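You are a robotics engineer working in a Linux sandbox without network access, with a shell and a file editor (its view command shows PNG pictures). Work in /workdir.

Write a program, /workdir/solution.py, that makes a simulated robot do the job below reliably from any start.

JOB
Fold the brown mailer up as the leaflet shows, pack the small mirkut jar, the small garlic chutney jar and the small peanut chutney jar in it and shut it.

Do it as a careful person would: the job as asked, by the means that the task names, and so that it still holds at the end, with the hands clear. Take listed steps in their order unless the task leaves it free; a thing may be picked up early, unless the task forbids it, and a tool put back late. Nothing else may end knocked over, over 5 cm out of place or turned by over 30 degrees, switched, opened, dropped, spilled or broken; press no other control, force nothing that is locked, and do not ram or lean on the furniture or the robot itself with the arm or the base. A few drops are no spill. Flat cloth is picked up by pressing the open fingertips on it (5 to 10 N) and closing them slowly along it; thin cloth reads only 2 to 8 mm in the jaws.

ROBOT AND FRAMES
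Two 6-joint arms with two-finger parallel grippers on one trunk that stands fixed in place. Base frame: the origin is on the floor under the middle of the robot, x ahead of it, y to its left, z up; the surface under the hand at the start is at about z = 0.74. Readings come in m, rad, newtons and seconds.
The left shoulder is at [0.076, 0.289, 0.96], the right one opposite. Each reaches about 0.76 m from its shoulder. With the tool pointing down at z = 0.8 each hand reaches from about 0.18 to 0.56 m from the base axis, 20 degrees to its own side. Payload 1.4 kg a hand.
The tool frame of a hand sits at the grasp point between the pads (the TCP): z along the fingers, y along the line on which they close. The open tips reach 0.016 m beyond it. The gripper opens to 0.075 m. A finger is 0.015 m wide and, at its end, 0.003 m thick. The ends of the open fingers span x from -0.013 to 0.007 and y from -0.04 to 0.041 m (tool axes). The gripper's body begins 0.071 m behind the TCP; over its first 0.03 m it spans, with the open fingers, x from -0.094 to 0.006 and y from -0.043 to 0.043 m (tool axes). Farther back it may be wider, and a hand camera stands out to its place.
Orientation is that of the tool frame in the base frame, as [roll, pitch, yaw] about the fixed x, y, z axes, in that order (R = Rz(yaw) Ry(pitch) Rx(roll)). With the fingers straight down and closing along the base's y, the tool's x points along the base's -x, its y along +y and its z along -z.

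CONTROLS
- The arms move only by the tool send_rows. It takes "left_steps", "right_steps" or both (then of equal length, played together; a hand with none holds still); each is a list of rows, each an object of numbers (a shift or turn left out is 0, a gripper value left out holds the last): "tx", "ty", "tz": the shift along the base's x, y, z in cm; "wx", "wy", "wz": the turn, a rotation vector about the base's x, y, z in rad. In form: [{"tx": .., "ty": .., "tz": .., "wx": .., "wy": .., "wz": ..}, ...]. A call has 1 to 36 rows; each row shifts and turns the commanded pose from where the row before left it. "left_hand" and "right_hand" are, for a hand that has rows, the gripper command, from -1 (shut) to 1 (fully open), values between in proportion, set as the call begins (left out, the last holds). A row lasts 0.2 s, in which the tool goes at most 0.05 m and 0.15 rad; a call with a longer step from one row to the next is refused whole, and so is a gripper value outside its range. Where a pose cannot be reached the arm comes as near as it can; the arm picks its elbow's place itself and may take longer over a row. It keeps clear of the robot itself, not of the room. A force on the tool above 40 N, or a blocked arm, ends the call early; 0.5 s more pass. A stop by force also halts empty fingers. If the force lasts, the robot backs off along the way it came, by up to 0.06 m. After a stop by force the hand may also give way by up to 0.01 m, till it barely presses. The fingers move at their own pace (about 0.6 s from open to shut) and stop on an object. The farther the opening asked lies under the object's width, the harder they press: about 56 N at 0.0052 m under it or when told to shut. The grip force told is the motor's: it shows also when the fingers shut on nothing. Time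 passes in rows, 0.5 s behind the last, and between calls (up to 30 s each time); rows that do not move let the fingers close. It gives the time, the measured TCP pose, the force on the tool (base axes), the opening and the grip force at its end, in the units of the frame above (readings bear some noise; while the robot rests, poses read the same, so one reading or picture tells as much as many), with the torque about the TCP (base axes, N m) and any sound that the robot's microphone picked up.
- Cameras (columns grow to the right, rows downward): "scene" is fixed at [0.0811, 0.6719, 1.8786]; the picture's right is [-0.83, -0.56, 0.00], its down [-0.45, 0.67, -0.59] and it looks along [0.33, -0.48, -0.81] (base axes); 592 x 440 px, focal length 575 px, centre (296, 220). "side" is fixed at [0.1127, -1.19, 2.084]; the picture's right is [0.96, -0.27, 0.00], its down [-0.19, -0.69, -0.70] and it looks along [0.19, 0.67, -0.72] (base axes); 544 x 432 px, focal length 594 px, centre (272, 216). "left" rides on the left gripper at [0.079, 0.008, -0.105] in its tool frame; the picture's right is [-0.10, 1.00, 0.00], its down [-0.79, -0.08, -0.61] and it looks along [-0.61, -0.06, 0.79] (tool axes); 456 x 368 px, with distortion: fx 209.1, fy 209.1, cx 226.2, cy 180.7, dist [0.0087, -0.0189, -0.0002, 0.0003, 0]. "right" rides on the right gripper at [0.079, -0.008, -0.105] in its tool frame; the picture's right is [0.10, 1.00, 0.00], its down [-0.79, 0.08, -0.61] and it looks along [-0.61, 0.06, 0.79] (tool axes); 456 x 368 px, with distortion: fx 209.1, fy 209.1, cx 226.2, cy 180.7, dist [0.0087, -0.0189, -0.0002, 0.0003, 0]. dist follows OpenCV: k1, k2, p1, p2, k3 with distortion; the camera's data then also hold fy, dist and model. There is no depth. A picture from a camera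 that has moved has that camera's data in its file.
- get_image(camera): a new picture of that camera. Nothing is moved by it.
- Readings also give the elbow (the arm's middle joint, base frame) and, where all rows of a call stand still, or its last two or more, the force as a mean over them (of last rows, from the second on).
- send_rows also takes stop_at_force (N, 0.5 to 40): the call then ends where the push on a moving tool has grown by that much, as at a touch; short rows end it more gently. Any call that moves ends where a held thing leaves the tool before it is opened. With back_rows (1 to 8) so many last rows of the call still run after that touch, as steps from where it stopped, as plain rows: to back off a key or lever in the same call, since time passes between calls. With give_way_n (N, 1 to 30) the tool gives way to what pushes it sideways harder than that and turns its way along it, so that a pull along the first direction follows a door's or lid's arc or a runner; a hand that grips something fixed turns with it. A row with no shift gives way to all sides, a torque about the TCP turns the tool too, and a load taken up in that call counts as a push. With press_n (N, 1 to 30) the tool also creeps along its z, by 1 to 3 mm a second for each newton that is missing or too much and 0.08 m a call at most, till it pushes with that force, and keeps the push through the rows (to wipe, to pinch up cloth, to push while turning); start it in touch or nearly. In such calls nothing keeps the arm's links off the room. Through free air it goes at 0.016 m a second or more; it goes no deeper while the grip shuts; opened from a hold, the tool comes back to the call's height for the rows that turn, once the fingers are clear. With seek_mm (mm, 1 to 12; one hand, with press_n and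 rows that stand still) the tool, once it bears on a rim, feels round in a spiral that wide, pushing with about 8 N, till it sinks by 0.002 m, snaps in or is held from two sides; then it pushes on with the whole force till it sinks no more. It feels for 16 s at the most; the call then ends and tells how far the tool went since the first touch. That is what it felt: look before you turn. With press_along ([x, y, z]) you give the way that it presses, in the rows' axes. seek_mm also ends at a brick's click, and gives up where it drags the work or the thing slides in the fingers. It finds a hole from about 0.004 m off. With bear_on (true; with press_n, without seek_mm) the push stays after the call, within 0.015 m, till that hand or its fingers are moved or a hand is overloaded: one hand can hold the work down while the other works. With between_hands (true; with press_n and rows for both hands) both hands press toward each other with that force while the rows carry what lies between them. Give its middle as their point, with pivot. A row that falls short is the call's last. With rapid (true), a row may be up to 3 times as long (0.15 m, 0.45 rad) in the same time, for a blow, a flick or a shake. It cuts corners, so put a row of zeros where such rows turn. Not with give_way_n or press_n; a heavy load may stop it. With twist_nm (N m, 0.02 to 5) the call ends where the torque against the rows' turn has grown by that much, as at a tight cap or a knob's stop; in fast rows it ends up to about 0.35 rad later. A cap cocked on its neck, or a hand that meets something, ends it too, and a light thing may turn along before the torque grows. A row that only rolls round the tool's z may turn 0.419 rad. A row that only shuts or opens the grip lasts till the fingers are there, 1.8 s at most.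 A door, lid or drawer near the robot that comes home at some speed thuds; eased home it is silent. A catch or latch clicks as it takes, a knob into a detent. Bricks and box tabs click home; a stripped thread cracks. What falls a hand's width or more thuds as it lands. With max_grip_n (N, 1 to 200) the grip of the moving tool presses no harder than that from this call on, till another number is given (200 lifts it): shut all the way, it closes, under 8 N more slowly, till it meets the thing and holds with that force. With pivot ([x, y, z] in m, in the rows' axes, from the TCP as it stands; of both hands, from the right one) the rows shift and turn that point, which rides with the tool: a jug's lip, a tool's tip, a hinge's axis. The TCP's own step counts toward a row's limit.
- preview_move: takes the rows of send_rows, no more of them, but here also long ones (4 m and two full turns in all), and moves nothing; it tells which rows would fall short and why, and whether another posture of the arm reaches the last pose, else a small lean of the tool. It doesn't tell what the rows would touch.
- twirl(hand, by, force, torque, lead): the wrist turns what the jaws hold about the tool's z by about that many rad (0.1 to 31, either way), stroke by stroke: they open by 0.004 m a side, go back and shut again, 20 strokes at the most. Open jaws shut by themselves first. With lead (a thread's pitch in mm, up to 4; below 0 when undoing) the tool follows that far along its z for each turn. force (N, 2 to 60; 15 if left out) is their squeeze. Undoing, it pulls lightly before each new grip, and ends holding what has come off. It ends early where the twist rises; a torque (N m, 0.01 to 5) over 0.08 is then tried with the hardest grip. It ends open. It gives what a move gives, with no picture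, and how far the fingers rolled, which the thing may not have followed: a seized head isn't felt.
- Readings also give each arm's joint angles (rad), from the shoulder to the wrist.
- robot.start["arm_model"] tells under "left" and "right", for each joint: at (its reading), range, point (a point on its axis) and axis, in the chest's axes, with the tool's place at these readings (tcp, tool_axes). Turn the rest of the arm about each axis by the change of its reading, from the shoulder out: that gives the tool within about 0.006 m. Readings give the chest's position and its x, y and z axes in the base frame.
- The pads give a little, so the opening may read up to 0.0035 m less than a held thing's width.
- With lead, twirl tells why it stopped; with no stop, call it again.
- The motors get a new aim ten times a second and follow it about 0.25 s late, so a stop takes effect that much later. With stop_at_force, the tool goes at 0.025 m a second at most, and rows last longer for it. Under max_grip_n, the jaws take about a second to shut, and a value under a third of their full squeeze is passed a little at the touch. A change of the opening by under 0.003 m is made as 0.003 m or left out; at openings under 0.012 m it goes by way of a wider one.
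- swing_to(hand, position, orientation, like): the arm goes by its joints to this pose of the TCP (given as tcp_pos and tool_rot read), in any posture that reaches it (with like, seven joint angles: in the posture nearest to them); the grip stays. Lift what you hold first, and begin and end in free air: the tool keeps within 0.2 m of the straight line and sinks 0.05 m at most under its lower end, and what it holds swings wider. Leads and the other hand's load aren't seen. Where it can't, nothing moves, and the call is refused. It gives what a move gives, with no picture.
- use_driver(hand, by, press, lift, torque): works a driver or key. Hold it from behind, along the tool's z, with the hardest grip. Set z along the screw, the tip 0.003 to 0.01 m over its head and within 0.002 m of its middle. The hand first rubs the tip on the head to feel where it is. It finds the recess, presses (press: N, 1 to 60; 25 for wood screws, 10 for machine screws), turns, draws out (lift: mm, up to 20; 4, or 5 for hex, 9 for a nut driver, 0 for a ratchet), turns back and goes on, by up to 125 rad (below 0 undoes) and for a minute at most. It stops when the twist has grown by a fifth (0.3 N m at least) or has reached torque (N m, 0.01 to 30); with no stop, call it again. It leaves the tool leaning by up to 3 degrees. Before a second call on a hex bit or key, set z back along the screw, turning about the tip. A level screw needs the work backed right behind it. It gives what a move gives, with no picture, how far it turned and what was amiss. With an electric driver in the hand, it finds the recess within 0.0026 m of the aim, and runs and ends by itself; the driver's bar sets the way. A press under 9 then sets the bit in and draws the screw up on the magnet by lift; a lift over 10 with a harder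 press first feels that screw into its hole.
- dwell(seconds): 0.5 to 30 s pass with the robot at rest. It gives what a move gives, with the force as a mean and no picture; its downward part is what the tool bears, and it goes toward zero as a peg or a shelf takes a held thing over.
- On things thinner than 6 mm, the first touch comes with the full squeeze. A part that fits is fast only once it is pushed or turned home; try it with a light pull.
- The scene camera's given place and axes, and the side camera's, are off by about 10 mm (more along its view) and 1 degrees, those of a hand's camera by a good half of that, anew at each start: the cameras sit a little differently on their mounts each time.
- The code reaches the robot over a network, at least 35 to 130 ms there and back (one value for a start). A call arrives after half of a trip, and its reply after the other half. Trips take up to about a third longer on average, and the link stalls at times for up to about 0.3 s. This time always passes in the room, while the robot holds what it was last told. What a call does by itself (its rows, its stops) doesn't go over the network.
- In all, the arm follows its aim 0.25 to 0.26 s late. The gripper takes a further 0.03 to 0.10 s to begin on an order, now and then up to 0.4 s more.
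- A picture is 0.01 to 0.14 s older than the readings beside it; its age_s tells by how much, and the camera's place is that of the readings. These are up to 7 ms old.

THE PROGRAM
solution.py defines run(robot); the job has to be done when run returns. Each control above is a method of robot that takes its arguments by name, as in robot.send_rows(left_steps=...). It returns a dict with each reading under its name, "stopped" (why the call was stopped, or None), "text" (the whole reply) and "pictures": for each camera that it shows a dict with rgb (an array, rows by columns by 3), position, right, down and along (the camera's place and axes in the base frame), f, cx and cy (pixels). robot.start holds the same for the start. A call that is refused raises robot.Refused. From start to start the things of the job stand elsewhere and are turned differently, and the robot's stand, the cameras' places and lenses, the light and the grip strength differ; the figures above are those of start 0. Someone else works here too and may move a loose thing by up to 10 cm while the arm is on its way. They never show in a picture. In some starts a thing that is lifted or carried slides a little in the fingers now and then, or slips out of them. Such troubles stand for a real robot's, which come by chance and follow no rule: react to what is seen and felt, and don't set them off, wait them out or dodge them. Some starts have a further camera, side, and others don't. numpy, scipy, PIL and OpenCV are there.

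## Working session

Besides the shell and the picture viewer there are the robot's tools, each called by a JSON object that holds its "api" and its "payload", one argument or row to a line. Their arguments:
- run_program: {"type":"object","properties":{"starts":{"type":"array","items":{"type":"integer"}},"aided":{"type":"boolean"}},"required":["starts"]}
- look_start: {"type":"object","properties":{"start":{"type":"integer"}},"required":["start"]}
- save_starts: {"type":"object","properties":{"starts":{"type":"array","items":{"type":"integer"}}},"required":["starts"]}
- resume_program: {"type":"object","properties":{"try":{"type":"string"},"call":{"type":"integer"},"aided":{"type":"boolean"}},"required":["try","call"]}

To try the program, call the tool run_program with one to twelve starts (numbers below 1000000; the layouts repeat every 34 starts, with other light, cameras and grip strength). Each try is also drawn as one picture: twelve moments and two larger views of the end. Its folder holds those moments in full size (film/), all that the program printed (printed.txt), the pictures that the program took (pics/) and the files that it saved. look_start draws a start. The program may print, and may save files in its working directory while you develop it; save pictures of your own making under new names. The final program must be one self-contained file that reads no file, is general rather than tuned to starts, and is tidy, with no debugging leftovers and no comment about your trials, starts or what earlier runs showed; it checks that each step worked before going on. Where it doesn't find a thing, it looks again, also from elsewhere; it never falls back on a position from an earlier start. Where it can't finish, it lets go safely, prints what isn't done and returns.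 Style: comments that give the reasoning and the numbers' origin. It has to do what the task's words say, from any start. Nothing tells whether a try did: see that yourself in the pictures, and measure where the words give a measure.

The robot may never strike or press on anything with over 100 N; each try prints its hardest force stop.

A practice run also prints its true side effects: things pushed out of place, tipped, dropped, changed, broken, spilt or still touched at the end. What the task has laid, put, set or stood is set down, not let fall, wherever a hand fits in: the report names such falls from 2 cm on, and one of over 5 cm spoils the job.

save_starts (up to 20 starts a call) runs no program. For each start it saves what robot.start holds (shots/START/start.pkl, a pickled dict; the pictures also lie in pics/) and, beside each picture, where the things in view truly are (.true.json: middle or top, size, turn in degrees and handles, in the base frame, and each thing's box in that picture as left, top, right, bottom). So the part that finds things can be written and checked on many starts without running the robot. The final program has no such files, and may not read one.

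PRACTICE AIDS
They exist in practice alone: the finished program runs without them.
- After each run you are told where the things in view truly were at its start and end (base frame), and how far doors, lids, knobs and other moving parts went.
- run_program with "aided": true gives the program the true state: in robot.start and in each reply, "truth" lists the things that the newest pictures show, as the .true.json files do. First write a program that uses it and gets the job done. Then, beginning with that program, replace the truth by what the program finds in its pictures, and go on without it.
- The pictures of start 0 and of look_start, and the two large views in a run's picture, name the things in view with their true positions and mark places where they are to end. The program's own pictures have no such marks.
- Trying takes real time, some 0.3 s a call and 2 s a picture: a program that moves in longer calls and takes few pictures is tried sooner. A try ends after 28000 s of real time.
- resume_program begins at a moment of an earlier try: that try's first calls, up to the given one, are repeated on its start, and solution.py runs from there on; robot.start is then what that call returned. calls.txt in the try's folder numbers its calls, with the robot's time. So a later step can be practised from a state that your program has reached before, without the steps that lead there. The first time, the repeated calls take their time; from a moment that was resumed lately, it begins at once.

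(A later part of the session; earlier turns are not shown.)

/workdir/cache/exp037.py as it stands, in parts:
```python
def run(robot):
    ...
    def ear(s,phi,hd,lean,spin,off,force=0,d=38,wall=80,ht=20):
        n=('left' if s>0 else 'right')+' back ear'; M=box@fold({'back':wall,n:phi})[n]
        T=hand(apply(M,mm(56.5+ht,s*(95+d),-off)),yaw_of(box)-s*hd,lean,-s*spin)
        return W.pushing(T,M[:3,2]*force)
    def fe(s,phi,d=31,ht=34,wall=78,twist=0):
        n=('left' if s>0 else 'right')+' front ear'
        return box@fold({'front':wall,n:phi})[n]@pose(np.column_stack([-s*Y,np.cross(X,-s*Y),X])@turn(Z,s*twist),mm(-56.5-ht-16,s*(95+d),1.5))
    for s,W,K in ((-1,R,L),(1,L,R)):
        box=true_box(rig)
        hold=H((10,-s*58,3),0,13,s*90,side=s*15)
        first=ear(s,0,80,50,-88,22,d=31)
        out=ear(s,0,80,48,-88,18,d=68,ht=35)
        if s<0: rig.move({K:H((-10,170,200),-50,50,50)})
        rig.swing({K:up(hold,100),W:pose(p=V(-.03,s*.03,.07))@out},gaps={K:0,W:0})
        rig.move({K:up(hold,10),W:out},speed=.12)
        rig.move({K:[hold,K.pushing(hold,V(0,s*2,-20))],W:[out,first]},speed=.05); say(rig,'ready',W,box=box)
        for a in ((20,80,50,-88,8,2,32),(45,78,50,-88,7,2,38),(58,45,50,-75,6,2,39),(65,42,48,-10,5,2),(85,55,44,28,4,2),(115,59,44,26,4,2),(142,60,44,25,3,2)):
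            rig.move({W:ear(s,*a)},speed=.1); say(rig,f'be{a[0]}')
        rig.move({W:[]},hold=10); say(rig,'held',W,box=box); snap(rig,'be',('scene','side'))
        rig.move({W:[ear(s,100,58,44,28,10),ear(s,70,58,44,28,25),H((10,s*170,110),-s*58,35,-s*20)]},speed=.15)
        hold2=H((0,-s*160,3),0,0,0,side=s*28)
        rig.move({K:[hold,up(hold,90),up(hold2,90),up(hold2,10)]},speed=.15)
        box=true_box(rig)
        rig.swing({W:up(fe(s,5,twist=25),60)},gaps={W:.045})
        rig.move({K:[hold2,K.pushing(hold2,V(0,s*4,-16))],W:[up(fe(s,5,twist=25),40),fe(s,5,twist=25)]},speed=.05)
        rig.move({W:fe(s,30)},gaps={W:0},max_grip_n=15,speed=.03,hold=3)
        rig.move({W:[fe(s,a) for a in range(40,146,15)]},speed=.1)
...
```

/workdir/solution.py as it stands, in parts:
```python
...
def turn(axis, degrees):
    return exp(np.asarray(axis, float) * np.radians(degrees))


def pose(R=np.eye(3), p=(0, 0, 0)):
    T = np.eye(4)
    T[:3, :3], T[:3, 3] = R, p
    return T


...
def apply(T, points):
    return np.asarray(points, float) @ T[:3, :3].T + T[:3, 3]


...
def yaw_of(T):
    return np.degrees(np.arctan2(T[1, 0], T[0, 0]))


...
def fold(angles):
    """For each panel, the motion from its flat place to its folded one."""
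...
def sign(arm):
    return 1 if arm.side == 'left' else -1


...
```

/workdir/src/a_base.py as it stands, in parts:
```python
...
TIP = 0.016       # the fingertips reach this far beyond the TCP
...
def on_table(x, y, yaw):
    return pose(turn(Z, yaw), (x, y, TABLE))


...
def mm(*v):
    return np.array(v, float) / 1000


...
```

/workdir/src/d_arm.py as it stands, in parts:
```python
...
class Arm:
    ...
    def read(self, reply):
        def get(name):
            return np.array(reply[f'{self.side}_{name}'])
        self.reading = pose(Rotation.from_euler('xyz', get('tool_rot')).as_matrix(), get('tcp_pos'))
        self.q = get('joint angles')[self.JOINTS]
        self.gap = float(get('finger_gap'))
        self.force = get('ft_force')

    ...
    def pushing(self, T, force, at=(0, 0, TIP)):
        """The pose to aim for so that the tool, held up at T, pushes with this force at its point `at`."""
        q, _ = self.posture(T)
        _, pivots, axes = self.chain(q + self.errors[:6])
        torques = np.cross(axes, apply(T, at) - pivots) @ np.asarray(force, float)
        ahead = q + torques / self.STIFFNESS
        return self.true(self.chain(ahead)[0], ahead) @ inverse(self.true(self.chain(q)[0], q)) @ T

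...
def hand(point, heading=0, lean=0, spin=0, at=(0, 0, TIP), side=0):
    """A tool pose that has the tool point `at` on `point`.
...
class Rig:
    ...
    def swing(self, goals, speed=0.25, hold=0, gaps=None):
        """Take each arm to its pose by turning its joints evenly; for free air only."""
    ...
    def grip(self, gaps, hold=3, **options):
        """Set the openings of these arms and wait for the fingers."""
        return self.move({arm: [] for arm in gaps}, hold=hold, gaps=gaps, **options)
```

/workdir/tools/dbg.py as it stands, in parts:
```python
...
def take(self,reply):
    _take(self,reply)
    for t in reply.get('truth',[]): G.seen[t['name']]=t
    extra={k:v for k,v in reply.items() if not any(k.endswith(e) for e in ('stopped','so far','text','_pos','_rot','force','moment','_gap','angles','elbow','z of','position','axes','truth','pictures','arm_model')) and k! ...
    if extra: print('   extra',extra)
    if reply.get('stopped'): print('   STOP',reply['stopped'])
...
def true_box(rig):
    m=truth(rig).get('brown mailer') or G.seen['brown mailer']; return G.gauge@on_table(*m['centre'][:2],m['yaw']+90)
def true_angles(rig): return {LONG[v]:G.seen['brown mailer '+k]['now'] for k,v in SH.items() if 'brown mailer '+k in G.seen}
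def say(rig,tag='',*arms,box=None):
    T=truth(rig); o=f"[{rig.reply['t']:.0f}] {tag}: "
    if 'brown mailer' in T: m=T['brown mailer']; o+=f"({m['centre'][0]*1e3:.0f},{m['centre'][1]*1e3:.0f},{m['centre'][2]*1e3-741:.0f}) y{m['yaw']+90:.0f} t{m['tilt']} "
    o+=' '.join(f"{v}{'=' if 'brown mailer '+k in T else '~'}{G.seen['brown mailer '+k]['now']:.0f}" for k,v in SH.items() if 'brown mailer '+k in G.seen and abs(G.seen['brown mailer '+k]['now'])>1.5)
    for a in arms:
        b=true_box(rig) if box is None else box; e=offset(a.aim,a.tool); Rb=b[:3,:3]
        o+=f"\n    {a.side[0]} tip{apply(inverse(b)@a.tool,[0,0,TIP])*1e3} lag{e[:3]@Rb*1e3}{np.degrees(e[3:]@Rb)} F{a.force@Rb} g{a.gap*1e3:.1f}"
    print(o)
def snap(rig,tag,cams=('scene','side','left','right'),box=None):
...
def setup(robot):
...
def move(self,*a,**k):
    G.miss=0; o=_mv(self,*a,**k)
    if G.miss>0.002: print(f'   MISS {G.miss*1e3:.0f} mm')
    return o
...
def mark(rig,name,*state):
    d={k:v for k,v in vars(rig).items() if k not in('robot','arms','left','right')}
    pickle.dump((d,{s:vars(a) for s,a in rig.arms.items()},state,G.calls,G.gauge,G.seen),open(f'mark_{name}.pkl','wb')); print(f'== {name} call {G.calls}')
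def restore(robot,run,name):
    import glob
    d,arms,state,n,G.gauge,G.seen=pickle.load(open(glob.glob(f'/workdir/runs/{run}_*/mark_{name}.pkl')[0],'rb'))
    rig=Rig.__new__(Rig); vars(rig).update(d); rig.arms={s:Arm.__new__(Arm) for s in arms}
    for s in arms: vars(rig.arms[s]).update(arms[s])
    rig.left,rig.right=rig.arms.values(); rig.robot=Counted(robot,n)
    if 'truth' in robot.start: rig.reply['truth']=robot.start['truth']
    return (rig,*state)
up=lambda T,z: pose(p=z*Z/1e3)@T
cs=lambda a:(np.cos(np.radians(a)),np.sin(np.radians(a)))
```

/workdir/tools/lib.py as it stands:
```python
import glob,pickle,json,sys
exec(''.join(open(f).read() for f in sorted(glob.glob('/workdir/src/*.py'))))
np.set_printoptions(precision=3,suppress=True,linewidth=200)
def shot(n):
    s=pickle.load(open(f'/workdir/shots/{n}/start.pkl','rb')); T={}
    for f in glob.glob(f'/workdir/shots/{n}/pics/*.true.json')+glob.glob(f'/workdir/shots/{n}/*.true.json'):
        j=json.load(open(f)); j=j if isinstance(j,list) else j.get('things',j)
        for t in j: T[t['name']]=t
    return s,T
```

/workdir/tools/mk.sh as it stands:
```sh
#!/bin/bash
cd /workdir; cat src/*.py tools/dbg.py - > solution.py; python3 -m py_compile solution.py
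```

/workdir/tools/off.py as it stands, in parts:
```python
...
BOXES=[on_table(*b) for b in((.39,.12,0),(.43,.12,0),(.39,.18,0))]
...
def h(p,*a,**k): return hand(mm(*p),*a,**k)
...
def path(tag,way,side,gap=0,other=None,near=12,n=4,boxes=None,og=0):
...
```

```bash
cd /workdir; python3 - <<'E'
s=open('cache/exp037.py').read()
s=s.replace("first=ear(s,0,80,50,-88,22,d=31)","first=ear(s,0,80,47,-82,22,d=33,ht=24)")
a=s.index("        for a in ((20,80"); b=s.index("        rig.move({W:[]},hold=10)")
s=s[:a]+"""        rig.move({W:[ear(s,*a,ht=24) for a in ((20,80,47,-82,8,2,34),(45,76,49,-84,7,2,37),(65,60,50,-85,6,2,37))]},speed=.1,hold=3); say(rig,'hooked')
        rig.move({W:[ear(s,45,70,49,-84,10,d=42),H((15,s*175,30),-s*70,48,s*84),H((5,s*175,30),-s*65,44,-s*15),ear(s,30,65,44,22,16,d=40)]},speed=.15); say(rig,'again',W,box=box)
        for a in ((45,62,44,24,5,2),(85,58,44,28,4,2),(115,59,44,26,4,2),(142,60,44,25,3,2)):
            rig.move({W:ear(s,*a)},speed=.1); say(rig,f'be{a[0]}')
"""+s[b:]
open('cache/exp038.py','w').write(s)
E
tools/mk.sh < cache/exp038.py
```

```text
(no output)
```

{"api": "resume_program", "payload": {
  "try": "034_start0",
  "call": 61,
  "aided": true
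}}

```text
start 0: the program ran to its end; ended at 188 s after 49 calls; force stops 0; side effects: none; picture: runs/038_start0/film.png
truly, at the start (base frame, m): brown mailer middle [0.384, 0.118, 0.741], turned -84.0 degrees; small mirkut jar middle [0.551, -0.104, 0.766], turned -152.0 degrees; brown mailer inside top [0.388, 0.118, 0.743], turned -84.0 degrees; small garlic chutney jar middle [0.563, -0.185, 0.766], turned -152.0 degrees; small peanut chutney jar middle [0.575, -0.266, 0.766], turned -152.0 degrees; brown mailer front wall middle [0.295, 0.108, 0.741], turned to 0.0 degrees (shut 90.0, open 0.0); brown mailer right front ear middle [0.309, -0.011, 0.741], turned to -0.0 degrees (shut 90.0, open 0.0); brown mailer right outer wall middle [0.398, -0.014, 0.741], turned to -0.0 degrees (shut 90.0, open 0.0); brown mailer left front ear middle [0.283, 0.228, 0.741], turned to -0.0 degrees (shut 90.0, open 0.0); brown mailer right wall top middle [0.402, -0.05, 0.741], turned to 0.0 degrees (shut 90.0, open 0.0); brown mailer back wall middle [0.474, 0.127, 0.741], turned to -0.0 degrees (shut 90.0, open 0.0); brown mailer left outer wall middle [0.37, 0.249, 0.741], turned to -0.0 degrees (shut 90.0, open 0.0); brown mailer right back ear middle [0.485, 0.008, 0.741], turned to 0.0 degrees (shut 90.0, open 0.0); rice tin middle [0.365, -0.585, 0.762], turned -90.0 degrees; brown mailer right inner wall middle [0.406, -0.086, 0.741], turned to 0.0 degrees (shut 90.0, open 0.0); brown mailer left wall top middle [0.366, 0.286, 0.741], turned to 0.0 degrees (shut 90.0, open 0.0)
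truly, at the end (base frame, m): brown mailer middle [0.384, 0.116, 0.742], turned -83.0 degrees; small mirkut jar middle [0.551, -0.104, 0.766], turned -152.0 degrees; brown mailer inside top [0.387, 0.117, 0.743], turned -83.0 degrees; small garlic chutney jar middle [0.563, -0.185, 0.766], turned -152.0 degrees; small peanut chutney jar middle [0.575, -0.266, 0.766], turned -152.0 degrees; brown mailer left front ear middle [0.33, 0.212, 0.778], turned to 75.1 degrees (shut 90.0, open 0.0); brown mailer right wall top middle [0.405, -0.051, 0.742], turned to 1.1 degrees (shut 90.0, open 0.0); brown mailer right front ear middle [0.357, 0.011, 0.778], turned to 76.5 degrees (shut 90.0, open 0.0); brown mailer right back ear middle [0.443, 0.024, 0.781], turned to 79.1 degrees (shut 90.0, open 0.0); brown mailer right inner wall middle [0.41, -0.087, 0.742], turned to -0.0 degrees (shut 90.0, open 0.0); brown mailer right outer wall middle [0.401, -0.014, 0.742], turned to -0.0 degrees (shut 90.0, open 0.0); brown mailer left back ear middle [0.417, 0.221, 0.781], turned to 79.2 degrees (shut 90.0, open 0.0); brown mailer right lid wing middle [0.497, 0.018, 0.855], turned to 0.1 degrees (shut 90.0, open 0.0); brown mailer left outer wall middle [0.366, 0.247, 0.742], turned to 0.2 degrees (shut 90.0, open 0.0); brown mailer front wall middle [0.32, 0.108, 0.774], turned to 76.5 degrees (shut 90.0, open 0.0); brown mailer left wall top middle [0.362, 0.284, 0.742], turned to 0.6 degrees (shut 90.0, open 0.0)
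truly, parts that move: brown mailer front wall turns from 90 (shut) to 0 (open) degrees: 0 at the start, 0 to 78.2 on the way, 76.5 at the end; brown mailer right front ear turns from 90 (shut) to 0 (open) degrees: -0 at the start, -0.6 to 144.3 on the way, 76.5 at the end; brown mailer right outer wall turns from 90 (shut) to 0 (open) degrees: -0 at the start, -0 to 0.3 on the way, -0 at the end; brown mailer left front ear turns from 90 (shut) to 0 (open) degrees: -0 at the start, -0.6 to 143.4 on the way, 75.1 at the end; brown mailer right wall top turns from 90 (shut) to 0 (open) degrees: 0 at the start, 0 to 1.3 on the way, 1.1 at the end; brown mailer back wall turns from 90 (shut) to 0 (open) degrees: -0 at the start, -0 to 83 on the way, 66.4 at the end; brown mailer left outer wall turns from 90 (shut) to 0 (open) degrees: -0 at the start, -0.1 to 0.2 on the way, 0.2 at the end; brown mailer right back ear turns from 90 (shut) to 0 (open) degrees: 0 at the start, -1.1 to 142 on the way, 79.1 at the end
[96] ready: (383,118,0) y8 t0 F=76 B=78 L~6
    r tip[  83.3 -129.2   24.4] lag[ 0.4  1.2 -3.3][-0.2 -0.2 -0. ] F[ 6.5 -0.7 -2.2] g0.0
[98] hooked: (383,118,0) y8 t0 F=76 B=82 rbe=66 L~6
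[103] again: (384,118,0) y8 t0 F=76 B=69 rbe=33 L~6
    r tip[  56.1 -143.9   27.8] lag[-0.7  5.4 -5.8][0.2 0.2 1. ] F[-7.1 -2.6  3.5] g0.0
[104] be45: (384,118,0) y8 t0 F=76 B=70 rbe=67 L~6
[105] be85: (384,118,0) y8 t0 F=76 B=74 rbe=93 L~6
[106] be115: (384,118,0) y8 t0 F=76 B=71 rbe=118 L~6
[107] be142: (384,118,0) y8 t0 F=76 B=65 rbe=141 L~6
[110] held: (384,118,0) y8 t0 F=76 B=65 rbe=142 L~6
    r tip[ 41.6 -64.5  36.2] lag[ 2.5  3.  -0.1][ 0.3 -0.3  0. ] F[-1.7 -1.4  0.8] g0.0
[137] done: (383,116,1) y8 t0 F=76 B~65 rfe=76 rbe=79 L~6
[145] ready: (383,116,0) y8 t0 F=76 B=66 rfe=76 rbe=79 lbe=2 L~6
    l tip[ 85.  131.5  21. ] lag[-1.2 -3.4  0. ][-0.1 -0.1 -0.2] F[ 1.7  0.5 -0.5] g0.0
[147] hooked: (383,116,0) y8 t0 F=76 B=83 rfe=76 rbe=79 lbe=66 L~6
[152] again: (384,116,0) y8 t0 F=76 B=75 rfe=76 rbe=79 lbe=31 L~6
    l tip[ 52.5 144.   24.3] lag[ 2.8 -5.5 -2.4][-0.5 -0.1 -0.3] F[-4.3  2.7  3.6] g0.0
[153] be45: (384,116,0) y8 t0 F=76 B=77 rfe=76 rbe=79 lbe=61 L~6
[154] be85: (384,116,0) y8 t0 F=76 B=75 rfe=76 rbe=79 lbe=89 L~6
[155] be115: (384,116,0) y8 t0 F=76 B=72 rfe=76 rbe=79 lbe=116 L~6
[156] be142: (384,116,0) y8 t0 F=76 B=66 rfe=76 rbe=79 lbe=142 L~6
[159] held: (384,116,0) y8 t0 F=76 B=66 rfe=76 rbe=79 lbe=142 L~6
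    l tip[41.4 65.3 32.6] lag[ 3.4 -2.3  1.8][-0.4 -0.8 -0.3] F[-2.2  0.6  1.2] g0.0
[188] done: (384,116,1) y7 t0 F=76 B~66 rfe=76 lfe=75 rbe=79 lbe=79 L~6
== ears call 110
```

```bash
cd /workdir; python3 - <<'E'
exec(open('tools/off.py').read())
BOXES[:]=[on_table(.39,.12,0),on_table(.43,.18,0)]
for s in (-1,1):
    k='rl'[s>0]; A0={'F':78,'B':76,'L':5,'rfe':80,'lfe':80,'rbe':80,'lbe':80}
    hold=h((5,-s*55,3),0,13,s*90,side=s*18)
    def Wp(y,z,sg,lean,g,f=1,x=0): return h((x,s*y,z),0,lean,0,at=(0,f*s*g/2,TIP),side=-s*sg)
    way=[(Wp(98.2+r*cs(a)[0]+3,r*cs(a)[1]+2,sg,ln,.05),{**A0,k+'O':a}) for a,r,sg,ln in ((0,139,10,3),(25,139,20,6),(50,130,30,12),(70,122,25,18),(90,120,20,18))]
    way+=[(Wp(62,108,20,18,.05),{**A0,k+'O':90,k+'I':45}),(Wp(50,82,15,18,.05),{**A0,k+'O':90,k+'I':85})]
    path(k+' 1',way,k,gap=.05,other=hold,near=15,n=2)
    way=[(Wp(y,z,sg,18,.075,-1),{**A0,k+'O':o,k+'T':t,k+'I':i}) for y,z,sg,o,t,i in ((185,90,5,45,0,45),(120,102,8,70,0,45),(75,108,8,90,0,45),(48,76,3,90,30,60),(50,45,0,90,60,60))]
    path(k+' 2',way,k,gap=.075,other=hold,near=15,n=2)
    path(k+' 3',[(Wp(95,z,0,18,0),{**A0,'B':86,k+'O':90,k+'T':90,k+'I':90}) for z in (40,12)],k,gap=.01,other=hold,near=15,n=2)
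E
```

```text
r 1: j4=52@6 hands0 | j4=33@6 hands0 | low 81
     fing-rI:0@0.5(0.0-6)
r 2: j4=46@3.0 hands18 | j4=29@4 hands18 | low 121
     fing-rI:1@2.5(1.0-4)
r 3: j4=49@0.0 hands10 | j4=32@0.0 hands26 | low 88
     body-L:1@0.0(0.0-1)  body-T:5@0.0(0.0-0.5)  body-rW:1@0.0(0.0-1)  fing-L:1@0.0(0.0-1)  fing-rfe:1@0.0(0.0-1)  fing-rbe:0@0.0(0.0-1)  fing-rO:2@0.0(0.0-1)  fing-rT:2@0.0(0.0-1)  fing-rI:2@0.0(0.0-1)  fing-rW:1@0.0(0.0-1)  arm-T:1@1(0.0-1)  fing-base:8@1(1-1)  arm-L:6@1(1-1)
l 1: j4=43@2.0 hands0 | j4=33@2.0 hands0 | low 81
     fing-lI:0@0.5(0.0-6)
l 2: j3=52@4 hands18 | j4=54@0.0 hands18 | low 121
     fing-lI:1@2.5(1.0-4)  arm-T:9@4(3.5-4)
l 3: j3=49@1 hands28 | j3=57@1 hands35 | low 88
     body-L:1@0.0(0.0-1)  body-T:5@0.0(0.0-0.5)  body-lW:1@0.0(0.0-1)  fing-L:1@0.0(0.0-1)  fing-lfe:1@0.0(0.0-1)  fing-lbe:0@1(0.0-1)  fing-lO:2@0.0(0.0-1)  fing-lT:2@0.0(0.0-1)  fing-lI:2@0.0(0.0-1)  fing-lW:1@0.0(0.0-1)  arm-T:1@0.5(0.0-1)  fing-base:8@1(1-1)  arm-L:8@1(1-1)  arm-lW:15@1(1-1)
```

```bash
cd /workdir; tools/mk.sh <<'E'
def run(robot):
    rig,box=restore(robot,'038','ears'); L,R=rig.left,rig.right
    V=lambda *f: box[:3,:3]@np.array(f,float)
    H=lambda p,*a,**k: box@hand(mm(*p),*a,**k)
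    rig.move({L:H((-40,160,190),0,10,-30)},speed=.15)
    for s,W,K in ((-1,R,L),):
        box=true_box(rig); g=.05
        hold=H((5,-s*50,3),0,13,s*90,side=s*18)
        pad=lambda g,f=1:(0,f*s*g/2,TIP)
        Wp=lambda y,z,sg,lean,g,f=1,x=0: H((x,s*y,z),0,lean,0,at=pad(g,f),side=-s*sg)
        def arc(a,n,t,sg=10,ln=3,r=139):
            c,sn=cs(a)
            return W.pushing(Wp(98.2+r*c,r*sn+2,sg,ln,g),V(0,-s*(n*c+t*sn),-n*sn+t*c),pad(g))
        rig.swing({K:up(hold,100),W:Wp(247,70,10,3,g)},gaps={K:0,W:g})
        rig.move({K:up(hold,10),W:Wp(247,10,10,3,g)},speed=.12)
        rig.move({K:[hold,K.pushing(hold,V(0,s*5,-24))],W:[Wp(246,2,10,3,g),arc(0,0,-4)]},speed=.04); say(rig,'ready',K,W,box=box)
        rig.move({W:[arc(0,10,-5),arc(0,10,-1),arc(5,10,1),arc(14,10,1.5,14)]},speed=.06); say(rig,'a14',W,box=box)
        for a in ((25,8,1.5,20,6),(37,5,1.5,25,9,136),(50,2,1.5,30,12,128),(70,0,1.5,28,18,122),(90,0,2,25,18,120)):
            rig.move({W:arc(*a)},speed=.1); say(rig,f'a{a[0]}')
        rig.move({W:Wp(58,106,28,18,g)},speed=.1,hold=5); say(rig,'psi',W,box=box); snap(rig,'psi',('scene','side','right'))
        rig.move({W:[Wp(110,125,25,18,g),Wp(150,150,15,18,g),Wp(200,150,5,18,.075,-1)]},speed=.15); say(rig,'free'); snap(rig,'free',('scene','side','right'))
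        g=.075
        rig.move({W:[Wp(200,95,5,18,g,-1),Wp(120,102,8,18,g,-1)]},speed=.12,gaps={W:g}); say(rig,'in')
        for y,z,sg in ((75,106,8),(52,88,5),(46,70,2),(48,52,0)):
            rig.move({W:Wp(y,z,sg,20,g,-1,-5)},speed=.1); say(rig,f'{y} {z}',W,box=box)
        snap(rig,'down',('scene','side','right'))
        for y,z,g in ((54,40,.05),(68,30,.035),(82,25,.02)):
            rig.move({W:Wp(y,z,0,22,g,-1,-8)},speed=.05,gaps={W:g},hold=2,max_grip_n=40); say(rig,f'{y} {z}',W,box=box)
        rig.move({W:Wp(95,25,0,22,0,-1,-8)},speed=.05,gaps={W:0},hold=6); say(rig,f'shut',W,box=box); snap(rig,'shut',('scene','side','right'))
        rig.grip({W:.04}); say(rig,'open')
        rig.move({W:Wp(95,110,0,22,0,-1,-20),K:[hold,up(hold,100)]},speed=.1); say(rig,'done'); snap(rig,'done',('scene','side','right'))
    mark(rig,'right',box)
E
```

```text
(no output)
```

{"api": "resume_program", "payload": {
  "try": "038_start0",
  "call": 110,
  "aided": true
}}

```text
start 0: the program ran to its end; ended at 227 s after 38 calls; force stops 0; side effects: gift box right inner is still touched; picture: runs/039_start0/film.png
truly, at the start (base frame, m): brown mailer middle [0.384, 0.118, 0.741], turned -84.0 degrees; small mirkut jar middle [0.551, -0.104, 0.766], turned -152.0 degrees; brown mailer inside top [0.388, 0.118, 0.743], turned -84.0 degrees; small garlic chutney jar middle [0.563, -0.185, 0.766], turned -152.0 degrees; small peanut chutney jar middle [0.575, -0.266, 0.766], turned -152.0 degrees; brown mailer front wall middle [0.295, 0.108, 0.741], turned to 0.0 degrees (shut 90.0, open 0.0); brown mailer right front ear middle [0.309, -0.011, 0.741], turned to -0.0 degrees (shut 90.0, open 0.0); brown mailer right outer wall middle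 [0.398, -0.014, 0.741], turned to -0.0 degrees (shut 90.0, open 0.0); brown mailer left front ear middle [0.283, 0.228, 0.741], turned to -0.0 degrees (shut 90.0, open 0.0); brown mailer right wall top middle [0.402, -0.05, 0.741], turned to 0.0 degrees (shut 90.0, open 0.0); brown mailer back wall middle [0.474, 0.127, 0.741], turned to -0.0 degrees (shut 90.0, open 0.0); brown mailer left outer wall middle [0.37, 0.249, 0.741], turned to -0.0 degrees (shut 90.0, open 0.0); brown mailer right back ear middle [0.485, 0.008, 0.741], turned to 0.0 degrees (shut 90.0, open 0.0); rice tin middle [0.365, -0.585, 0.762], turned -90.0 degrees; brown mailer right inner wall middle [0.406, -0.086, 0.741], turned to 0.0 degrees (shut 90.0, open 0.0); brown mailer left wall top middle [0.366, 0.286, 0.741], turned to 0.0 degrees (shut 90.0, open 0.0)
truly, at the end (base frame, m): brown mailer middle [0.38, 0.115, 0.741], turned -85.0 degrees; small mirkut jar middle [0.551, -0.104, 0.766], turned -152.0 degrees; brown mailer inside top [0.384, 0.115, 0.743], turned -85.0 degrees; small garlic chutney jar middle [0.563, -0.185, 0.766], turned -152.0 degrees; small peanut chutney jar middle [0.575, -0.266, 0.766], turned -152.0 degrees; brown mailer right inner wall middle [0.389, 0.025, 0.813], turned to 75.8 degrees (shut 90.0, open 0.0); brown mailer right wall top middle [0.392, -0.009, 0.807], turned to 32.5 degrees (shut 90.0, open 0.0); brown mailer right front ear middle [0.345, 0.012, 0.78], turned to 79.9 degrees (shut 90.0, open 0.0); brown mailer right outer wall middle [0.391, 0.004, 0.772], turned to 66.7 degrees (shut 90.0, open 0.0); brown mailer left front ear middle [0.326, 0.212, 0.78], turned to 75.1 degrees (shut 90.0, open 0.0); brown mailer right back ear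 middle [0.436, 0.02, 0.781], turned to 79.2 degrees (shut 90.0, open 0.0); brown mailer left back ear middle [0.418, 0.219, 0.781], turned to 79.1 degrees (shut 90.0, open 0.0); brown mailer front wall middle [0.312, 0.109, 0.773], turned to 69.7 degrees (shut 90.0, open 0.0); brown mailer left lid wing middle [0.47, 0.236, 0.855], turned to 0.1 degrees (shut 90.0, open 0.0); brown mailer lid middle [0.481, 0.124, 0.855], turned to 5.3 degrees (shut 90.0, open 0.0); brown mailer back wall middle [0.45, 0.122, 0.772], turned to 66.1 degrees (shut 90.0, open 0.0)
truly, parts that move: brown mailer front wall turns from 90 (shut) to 0 (open) degrees: 0 at the start, 0 to 78.2 on the way, 69.7 at the end; brown mailer right front ear turns from 90 (shut) to 0 (open) degrees: -0 at the start, -0.6 to 144.3 on the way, 79.9 at the end; brown mailer right outer wall turns from 90 (shut) to 0 (open) degrees: -0 at the start, -0 to 97.6 on the way, 66.7 at the end; brown mailer left front ear turns from 90 (shut) to 0 (open) degrees: -0 at the start, -0.6 to 143.4 on the way, 75.1 at the end; brown mailer right wall top turns from 90 (shut) to 0 (open) degrees: 0 at the start, 0 to 56.4 on the way, 32.5 at the end; brown mailer back wall turns from 90 (shut) to 0 (open) degrees: -0 at the start, -0 to 83 on the way, 66.1 at the end; brown mailer left outer wall turns from 90 (shut) to 0 (open) degrees: -0 at the start, -0.1 to 0.3 on the way, 0.3 at the end; brown mailer right back ear turns from 90 (shut) to 0 (open) degrees: 0 at the start, -1.1 to 142 on the way, 79.2 at the end
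e=79 rO=56 rT=20 rI=13 L~6
[204] a90: (384,116,0) y7 t0 F=73 B=66 rfe=85 lfe=75 rbe~79 lbe=79 rO=78 rT=19 rI=12 L~6
[206] psi: (384,116,0) y7 t0 F=73 B=66 rfe=95 lfe=75 rbe=95 lbe=79 rO=92 rT=23 rI=15 L~6
    r tip[ -4.2 -40.7 123.1] lag[ 0.7  4.8 -5.9][0.2 0.3 0.2] F[-1.9 -3.2  1.4] g49.8
[209] free: (384,116,0) y7 t0 F=73 B=66 rfe~95 lfe=75 rbe~95 lbe=79 rO~92 rT=9 rI=6 L=6
[211] in: (384,116,0) y7 t0 F=73 B=66 rfe=83 lfe=75 rbe=81 lbe=79 rO=72 rT=13 rI=8 L~6
[213] 75 106: (384,116,0) y7 t0 F=73 B=66 rfe=92 lfe=75 rbe=92 lbe=79 rO=91 rT=16 rI=9 L~6
    r tip[  -2.4 -119.9  102.3] lag[-0.7  7.5 -1.2][0.8 0.4 0.3] F[-1.3 -2.9 -0.2] g74.7
[214] 52 88: (384,116,0) y7 t0 F=72 B=66 rfe=112 lfe=75 rbe=107 lbe=79 rO=97 rT=32 rI=18 L~6
    r tip[ -3.2 -97.3  91.6] lag[-0.5  7.7 -6.6][0.9 0.8 0.3] F[-1.3 -4.3  1. ] g74.7
[215] 46 70: (384,116,0) y7 t0 F=71 B=66 rfe=117 lfe=75 rbe=113 lbe=79 rO=98 rT=55 rI=21 L~6
    r tip[ -3.8 -89.   76.4] lag[-0.6  5.3 -7.6][0.5 0.7 0.3] F[ 0.5 -4.2  1.7] g74.7
[215] 48 52: (384,116,0) y7 t0 F=71 B=66 rfe=118 lfe=75 rbe=113 lbe=79 rO=97 rT=56 rI=41 L~6
    r tip[ -2.8 -85.3  64.4] lag[ -2.   -0.  -12.3][-0.5  1.  -0.1] F[-6.1 -7.3  3.1] g74.7
[217] 54 40: (384,116,0) y7 t0 F=70 B=66 rfe=107 lfe=75 rbe=104 lbe=79 rO=94 rT=48 rI=63 L~6
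    r tip[ -1.8 -71.   55.4] lag[ -5.7  -7.5 -15.2][-1.9  1.7 -0.3] F[-1.5 -2.4  3.6] g49.5
   extra {'stopped in row 4 (right hand)': 'the held thing left the tool; the commanded pose is now the measured one'}
   STOP stopped in row 4 (right hand): the held thing left the tool; the commanded pose is now the measured one
[219] 68 30: (385,118,0) y7 t0 F=69 B=66 rfe=90 lfe=75 rbe=90 lbe=79 rO=89 rT=36 rI=97 L~6
    r tip[  1.  -81.2  51.7] lag[0. 0. 0.][0. 0. 0.] F[0.6 0.6 0.4] g36.0
[221] 82 25: (385,124,0) y8 t0 F=69 B=66 rfe=89 lfe=75 rbe=89 lbe=79 rO=89 rT=31 rI=110 L~6
    r tip[  3.3 -80.3  50.1] lag[-10.6 -11.1 -24.8][-2.7  2.8  0.2] F[-1.4 -0.1  9.7] g25.5
[223] shut: (385,124,0) y8 t0 F=70 B=66 rfe=89 lfe=75 rbe=89 lbe=79 rO=89 rT=30 rI=111 L~6
    r tip[  3.4 -80.6  50.2] lag[-10.7 -13.7 -24.9][-3.1  2.8  0.2] F[-0.6  0.8  9.3] g25.2
   extra {'right hand out of reach, approached as far as the arm can': "row 1 (row 1: the arm can't take that pose from this posture; short by 0.0 m and 0.07 rad)"}
[225] open: (386,126,0) y8 t0 F=70 B=66 rfe=89 lfe=75 rbe=89 lbe=79 rO=88 rT=33 rI=98 L~6
[227] done: (380,115,0) y5 t0 F=70 B=66 rfe=80 lfe=75 rbe=79 lbe=79 rO=67 rT=32 rI=76 L=5
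== right call 148
```

```bash
cd /workdir; head -c 1900 runs/039*/printed.txt; python3 tools/sheet.py 039 scene,side,right all 6 300
```

```text
[196] ready: (384,116,0) y7 t0 F=76 B=66 rfe=76 lfe=75 rbe=79 lbe=79 L~6
    l tip[ 2.2 52.9  2.3] lag[-58.4  12.4 -40.6][ 1.6 12.6 -0.3] F[-2.9  5.  26.9] g0.0
    r tip[  -3.1 -217.9    5.3] lag[-0.1  2.3 -8.3][ 0.1  0.5 -0.1] F[-1.6 -2.6  2.7] g49.8
[199] a14: (384,116,0) y7 t0 F=76 B=66 rfe=76 lfe=75 rbe=79 lbe=79 rO=6 rT=21 rI=19 L~6
    r tip[   0.8 -183.3   49.8] lag[ 3.6 26.6  6.6][ 5.5 -0.8  0.5] F[ 3.8 -3.5  0.7] g50.1
[200] a25: (384,116,0) y7 t0 F=76 B=66 rfe=76 lfe=75 rbe=79 lbe=79 rO=19 rT=24 rI=16 L~6
[201] a37: (384,116,0) y7 t0 F=76 B=66 rfe=76 lfe=75 rbe=79 lbe=79 rO=27 rT=20 rI=13 L~6
[202] a50: (384,116,0) y7 t0 F=76 B=66 rfe=76 lfe=75 rbe=79 lbe=79 rO=36 rT=20 rI=13 L~6
[203] a70: (384,116,0) y7 t0 F=76 B=66 rfe=78 lfe=75 rbe~79 lbe=79 rO=56 rT=20 rI=13 L~6
[204] a90: (384,116,0) y7 t0 F=73 B=66 rfe=85 lfe=75 rbe~79 lbe=79 rO=78 rT=19 rI=12 L~6
[206] psi: (384,116,0) y7 t0 F=73 B=66 rfe=95 lfe=75 rbe=95 lbe=79 rO=92 rT=23 rI=15 L~6
    r tip[ -4.2 -40.7 123.1] lag[ 0.7  4.8 -5.9][0.2 0.3 0.2] F[-1.9 -3.2  1.4] g49.8
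[209] free: (384,116,0) y7 t0 F=73 B=66 rfe~95 lfe=75 rbe~95 lbe=79 rO~92 rT=9 rI=6 L=6
[211] in: (384,116,0) y7 t0 F=73 B=66 rfe=83 lfe=75 rbe=81 lbe=79 rO=72 rT=13 rI=8 L~6
[213] 75 106: (384,116,0) y7 t0 F=73 B=66 rfe=92 lfe=75 rbe=92 lbe=79 rO=91 rT=16 rI=9 L~6
    r tip[  -2.4 -119.9  102.3] lag[-0.7  7.5 -1.2][0.8 0.4 0.3] F[-1.3 -2.9 -0.2] g74.7
[214] 52 88: (384,116,0) y7 t0 F=72 B=66 rfe=112 lfe=75 rbe=107 lbe=79 rO=97 rT=32 rI=18 L~6
    r tip[ -3.2 -97.3  91.6] lag[-0.5  7.7 -6.6][0.9 0.8 0.3] F[-1.3 -4.3  1. ] g74.7
[215] 46 70: (384,116,0) y7 t0 F=71 B=66 rfe=117 lfe=75 rbe=113 lbe=79 rO=98 rT=55 rI=21 L~6
    r tip[ -3.8 -89.   76.4] lag[-0.6  5.3 -7.6][0.5 0.7 0.3] F[ 0.5 -4.2  1.7] g74.7
[215] 48 52: (384,116,0) y7 t0 F=71 B=66 rfe=118 lfe=75 rbe=113 lbe=79 rO=97 rT=56 rI=41 L~6
    r tip[ -2.8 -85.3  64.4] lag[ -2.   -
```

View /workdir/v/s.png

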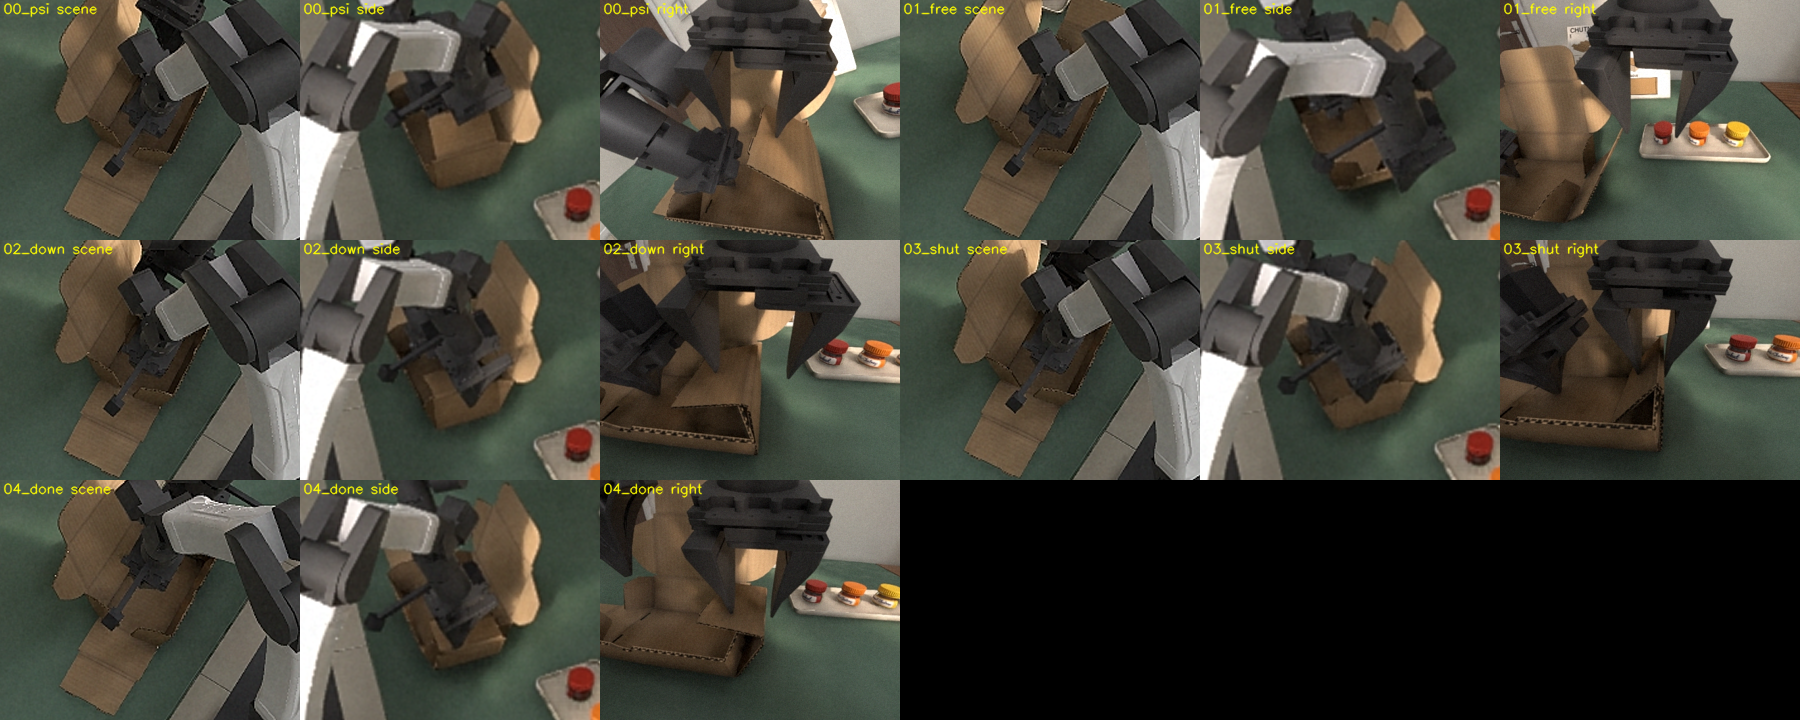

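```bash
cd /workdir; sed -n '/^def run(robot)/,$p' solution.py > cache/exp039.py
cat > src/f_fold.py <<'E'
# ---------------------------------------------------------------- folding

def cs(degrees):
    return np.cos(np.radians(degrees)), np.sin(np.radians(degrees))


def raised(T, height):
    return pose(p=mm(0, 0, height)) @ T


class Job:
    """The steps of the job. Places are given in mm in the mailer's frame."""

    def __init__(self, rig, box):
        self.rig, self.box, self.angles = rig, box, {}

    def at(self, point, heading=0, lean=0, spin=0, side=0, at=(0, 0, 16)):
        return self.box @ hand(mm(*point), heading, lean, spin, mm(*at), side)

    def push(self, arm, T, force, at=(0, 0, 16)):
        return arm.pushing(T, self.box[:3, :3] @ np.array(force, float), mm(*at))

    def hold_inside(self, arm, y=58):
        s = sign(arm)
        return self.at((10, s * y, 3), 0, 13, -s * 90, -s * 15)

    def hold_flap(self, arm):
        s = sign(arm)
        return self.at((0, s * 160, 3), side=-s * 28)

    def raise_front(self, seconds=20):
        rig, left, right = self.rig, self.rig.left, self.rig.right
        pad = (0, 27, 16)
        hold = self.at((105, 5, 3), 0, 10, 0, -30)

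        def edge(x, z, lean=5):
            return self.at((x, -45, z), 0, lean, 90, 22, pad)

        def arc(angle, along, across, lean=5, radius=180):
            c, s = cs(angle)
            return self.push(right, edge(56.5 - radius * c, radius * s + 2, lean),
                             (along * c + across * s, 1, across * c - along * s), pad)

        def gripped(bottom, front, at=(0, 0, 16)):
            point = (56.5 - 113 * cs(bottom)[0] - 32 * cs(front)[0], -45, 113 * cs(bottom)[1] + 32 * cs(front)[1])
            return self.at(point, 0, 90 - front, 90, 22, at)

        rig.swing({left: raised(hold, 50), right: edge(-135, 50)}, gaps={left: 0, right: 0.054})
        rig.move({left: raised(hold, 8), right: edge(-133, 10)}, speed=0.1)
        rig.move({left: hold, right: edge(-133, 2)}, speed=0.03)
        rig.move({left: self.push(left, hold, (-7, -5, -28)), right: arc(0, 0, -5)}, speed=0.06, hold=1)
        rig.move({right: [arc(*a) for a in ((0, 14, -6), (0, 14, -1), (5, 14, 1), (14, 14, 2.5), (25, 14, 3))]},
                 speed=0.06, hold=10)
        rig.move({right: [edge(-135, 80), edge(-138, 12, 18)]}, speed=0.12)
        rig.move({right: [edge(-138, 2, 18), arc(0, 0, -4, 18), arc(0, 8, -4, 18), arc(0, 8, -1, 18)]}, speed=0.05)
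        rig.move({right: [arc(*a) for a in ((10, 8, 2, 20), (20, 7, 3, 25, 178), (30, 5, 3, 30, 175),
                                            (40, 2, 2, 35, 165), (50, 0, 1, 35, 150), (55, 0, 1, 35, 145))]}, speed=0.08)
        self.note('lifted')
        rig.move({right: gripped(55, 55, (0, 12, 16))}, gaps={right: 0.024}, speed=0.05)
        rig.move({right: gripped(55, 55)}, gaps={right: 0}, max_grip_n=25, speed=0.02, hold=4)
        rig.move({right: [gripped(45, 75), gripped(35, 90), gripped(30, 100)]}, speed=0.08)
        inside = self.at((25, 15, 3), 0, 5, 0, -25)
        rig.move({left: [hold, raised(hold, 60)]})
        rig.move({right: [gripped(15, 100), gripped(0, 100)], left: [raised(hold, 70), raised(inside, 60)]}, speed=0.1)
        rig.move({left: raised(inside, 10)}, speed=0.1)
        rig.move({left: [inside, self.push(left, inside, (-2, -4, -18))]}, speed=0.04, hold=1)
        pad = (0, 15, 16)

        def outside(x, z, lean):
            return self.at((x, -50, z), 0, lean, 90, 28, pad)
        rig.move({right: outside(-54, 45, 0)}, speed=0.05, gaps={right: 0.03})
        rig.move({right: [self.push(right, outside(x, z, lean), (0.06 * z, 0, -0.06 * (x + 56)), pad)
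                          for x, z, lean in ((-25, 36, 5), (-14, 24, 10))]}, speed=0.08)
        rig.dwell(seconds)
        self.note('front held')
        rig.move({right: [outside(-45, 60, 5), outside(-55, 100, 5)]}, speed=0.1, hold=2)
        self.note('front')

    def raise_back(self, seconds=20):
        rig, left, right = self.rig, self.rig.left, self.rig.right

        def hook(angle, heading, lean, y=83):
            c, s = cs(angle)
            return self.at((56.5 + 214 * c + 7 * s, y, 214 * s - 7 * c), heading, lean, 90, at=(0, 0, -14))
        hold = self.hold_flap(right)
        rig.move({right: [raised(hold, 90), raised(hold, 10)]}, gaps={right: 0})
        rig.move({right: [hold, self.push(right, hold, (0, 4, -18))],
                  left: [left.aim, self.at((25, 15, 3), 0, 5, 0, -25)]}, speed=0.04)
        rig.move({left: self.at((15, 60, 120), 0, 5, 0, -25)})
        rig.swing({left: raised(hook(13, -55, 68, 160), 90)})
        rig.move({left: [hook(13, -55, 68, 160), hook(13, -55, 68)]}, speed=0.1)
        rig.move({left: [hook(*a) for a in ((25, -60, 75), (45, -68, 80), (60, -72, 80), (75, -75, 80), (90, -78, 80),
                                            (105, -80, 80), (120, -83, 80), (133, -85, 75), (143, -85, 72))]})
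        rig.dwell(seconds)
        self.note('back held')
        rig.move({left: [hook(125, -83, 80), hook(100, -80, 80), hook(80, -75, 80), hook(80, -75, 80, 170)]}, hold=2)
        rig.move({right: [hold, raised(hold, 80)], left: self.at((-10, 190, 200), -50, 50, 50)})
        self.note('back')

    def fold_back_ear(self, worker, holder):
        rig, s = self.rig, sign(worker)
        name = worker.side + ' back ear'

        def ear(angle, heading, lean, spin, clear, force=0, out=38, up=20):
            panel = self.box @ fold({'back': 82, name: angle})[name]
            T = hand(apply(panel, mm(56.5 + up, s * (95 + out), -clear)), yaw_of(self.box) - s * heading, lean, -s * spin)
            return worker.pushing(T, force * panel[:3, 2])
        hold = self.hold_inside(holder)
        beside = ear(0, 80, 48, -88, 18, out=68, up=35)
        rig.swing({holder: raised(hold, 100), worker: pose(p=self.box[:3, :3] @ mm(-30, s * 30, 70)) @ beside},
                  gaps={holder: 0, worker: 0})
        rig.move({holder: raised(hold, 10), worker: beside}, speed=0.12)
        rig.move({holder: [hold, self.push(holder, hold, (0, s * 2, -20))],
                  worker: [beside, ear(0, 80, 47, -82, 22, out=33, up=24)]}, speed=0.05)
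        self.note('ready')
        rig.move({worker: [ear(*a, up=24) for a in ((20, 80, 47, -82, 8, 2, 34), (45, 76, 49, -84, 7, 2, 37),
                                                    (65, 60, 50, -85, 6, 2, 37))]}, speed=0.1, hold=3)
        self.note('hooked')
        rig.move({worker: [ear(45, 70, 49, -84, 10, out=42), self.at((15, s * 175, 30), -s * 70, 48, s * 84),
                           self.at((5, s * 175, 30), -s * 72, 44, -s * 10), ear(30, 75, 44, 12, 20, out=44)]})
        self.note('again')
        rig.move({worker: [ear(*a) for a in ((45, 68, 44, 18, 5, 2), (85, 58, 44, 28, 4, 2), (115, 59, 44, 26, 4, 2),
                                             (142, 60, 44, 25, 3, 2))]}, speed=0.1, hold=25)
        self.note('ear held')
        rig.move({worker: [ear(100, 58, 44, 28, 10), ear(70, 58, 44, 28, 25), self.at((10, s * 170, 110), -s * 58, 35, -s * 20)]})
        rig.move({holder: [hold, raised(hold, 90)]})

    def fold_front_ear(self, worker, holder):
        rig, s = self.rig, sign(worker)
        name = worker.side + ' front ear'

        def ear(angle, twist=0):
            grasp = pose(np.column_stack([-s * Y, np.cross(X, -s * Y), X]) @ turn(Z, s * twist), mm(-106.5, s * 126, 1.5))
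            return self.box @ fold({'front': self.angles['front'], name: angle})[name] @ grasp
        hold = self.hold_flap(holder)
        rig.move({holder: [raised(hold, 90), raised(hold, 10)]})
        rig.swing({worker: raised(ear(5, 25), 60)}, gaps={worker: 0.045})
        rig.move({holder: [hold, self.push(holder, hold, (0, s * 4, -16))],
                  worker: [raised(ear(5, 25), 40), ear(5, 25)]}, speed=0.05)
        rig.move({worker: ear(30)}, gaps={worker: 0}, max_grip_n=15, speed=0.03, hold=3)
        rig.move({worker: [ear(a) for a in range(40, 146, 15)]}, speed=0.1, hold=25)
        rig.move({worker: [ear(a) for a in (130, 115, 100, 82)]}, speed=0.1)
        rig.grip({worker: 0.025})
        rig.move({worker: raised(ear(82), 60), holder: [hold, raised(hold, 90)]}, speed=0.12)
        self.note('front ear')

    def note(self, tag):
        pass


E
python3 - <<'E'
s=open('src/d_arm.py').read()
s=s.rstrip()+'''

    def dwell(self, seconds):
        self.take(self.robot.dwell(seconds=seconds))


'''
open('src/d_arm.py','w').write(s)
s=open('tools/dbg.py').read()
s+='''
def _locate(self):
    self.box=true_box(self.rig); self.angles=true_angles(self.rig)
Job.locate=_locate
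Job.note=lambda self,tag,*arms: say(self.rig,tag,*arms,box=self.box)
def jmark(job,name): mark(job.rig,name,{k:v for k,v in vars(job).items() if k!='rig'})
def jrestore(robot,run,name):
    rig,d=restore(robot,run,name); job=Job.__new__(Job); vars(job).update(d); job.rig=rig; return job
'''
open('tools/dbg.py','w').write(s)
E
tools/mk.sh <<'E'
def run(robot):
    rig,box=setup(robot); L,R=rig.left,rig.right; job=Job(rig,box)
    job.raise_front(); jmark(job,'front'); job.locate()
    job.raise_back(); jmark(job,'back'); snap(rig,'back'); 
    for W,K in ((R,L),(L,R)):
        job.locate(); job.fold_back_ear(W,K); job.locate(); job.fold_front_ear(W,K); snap(rig,'ears')
    jmark(job,'ears')
E
```

```text
(no output)
```

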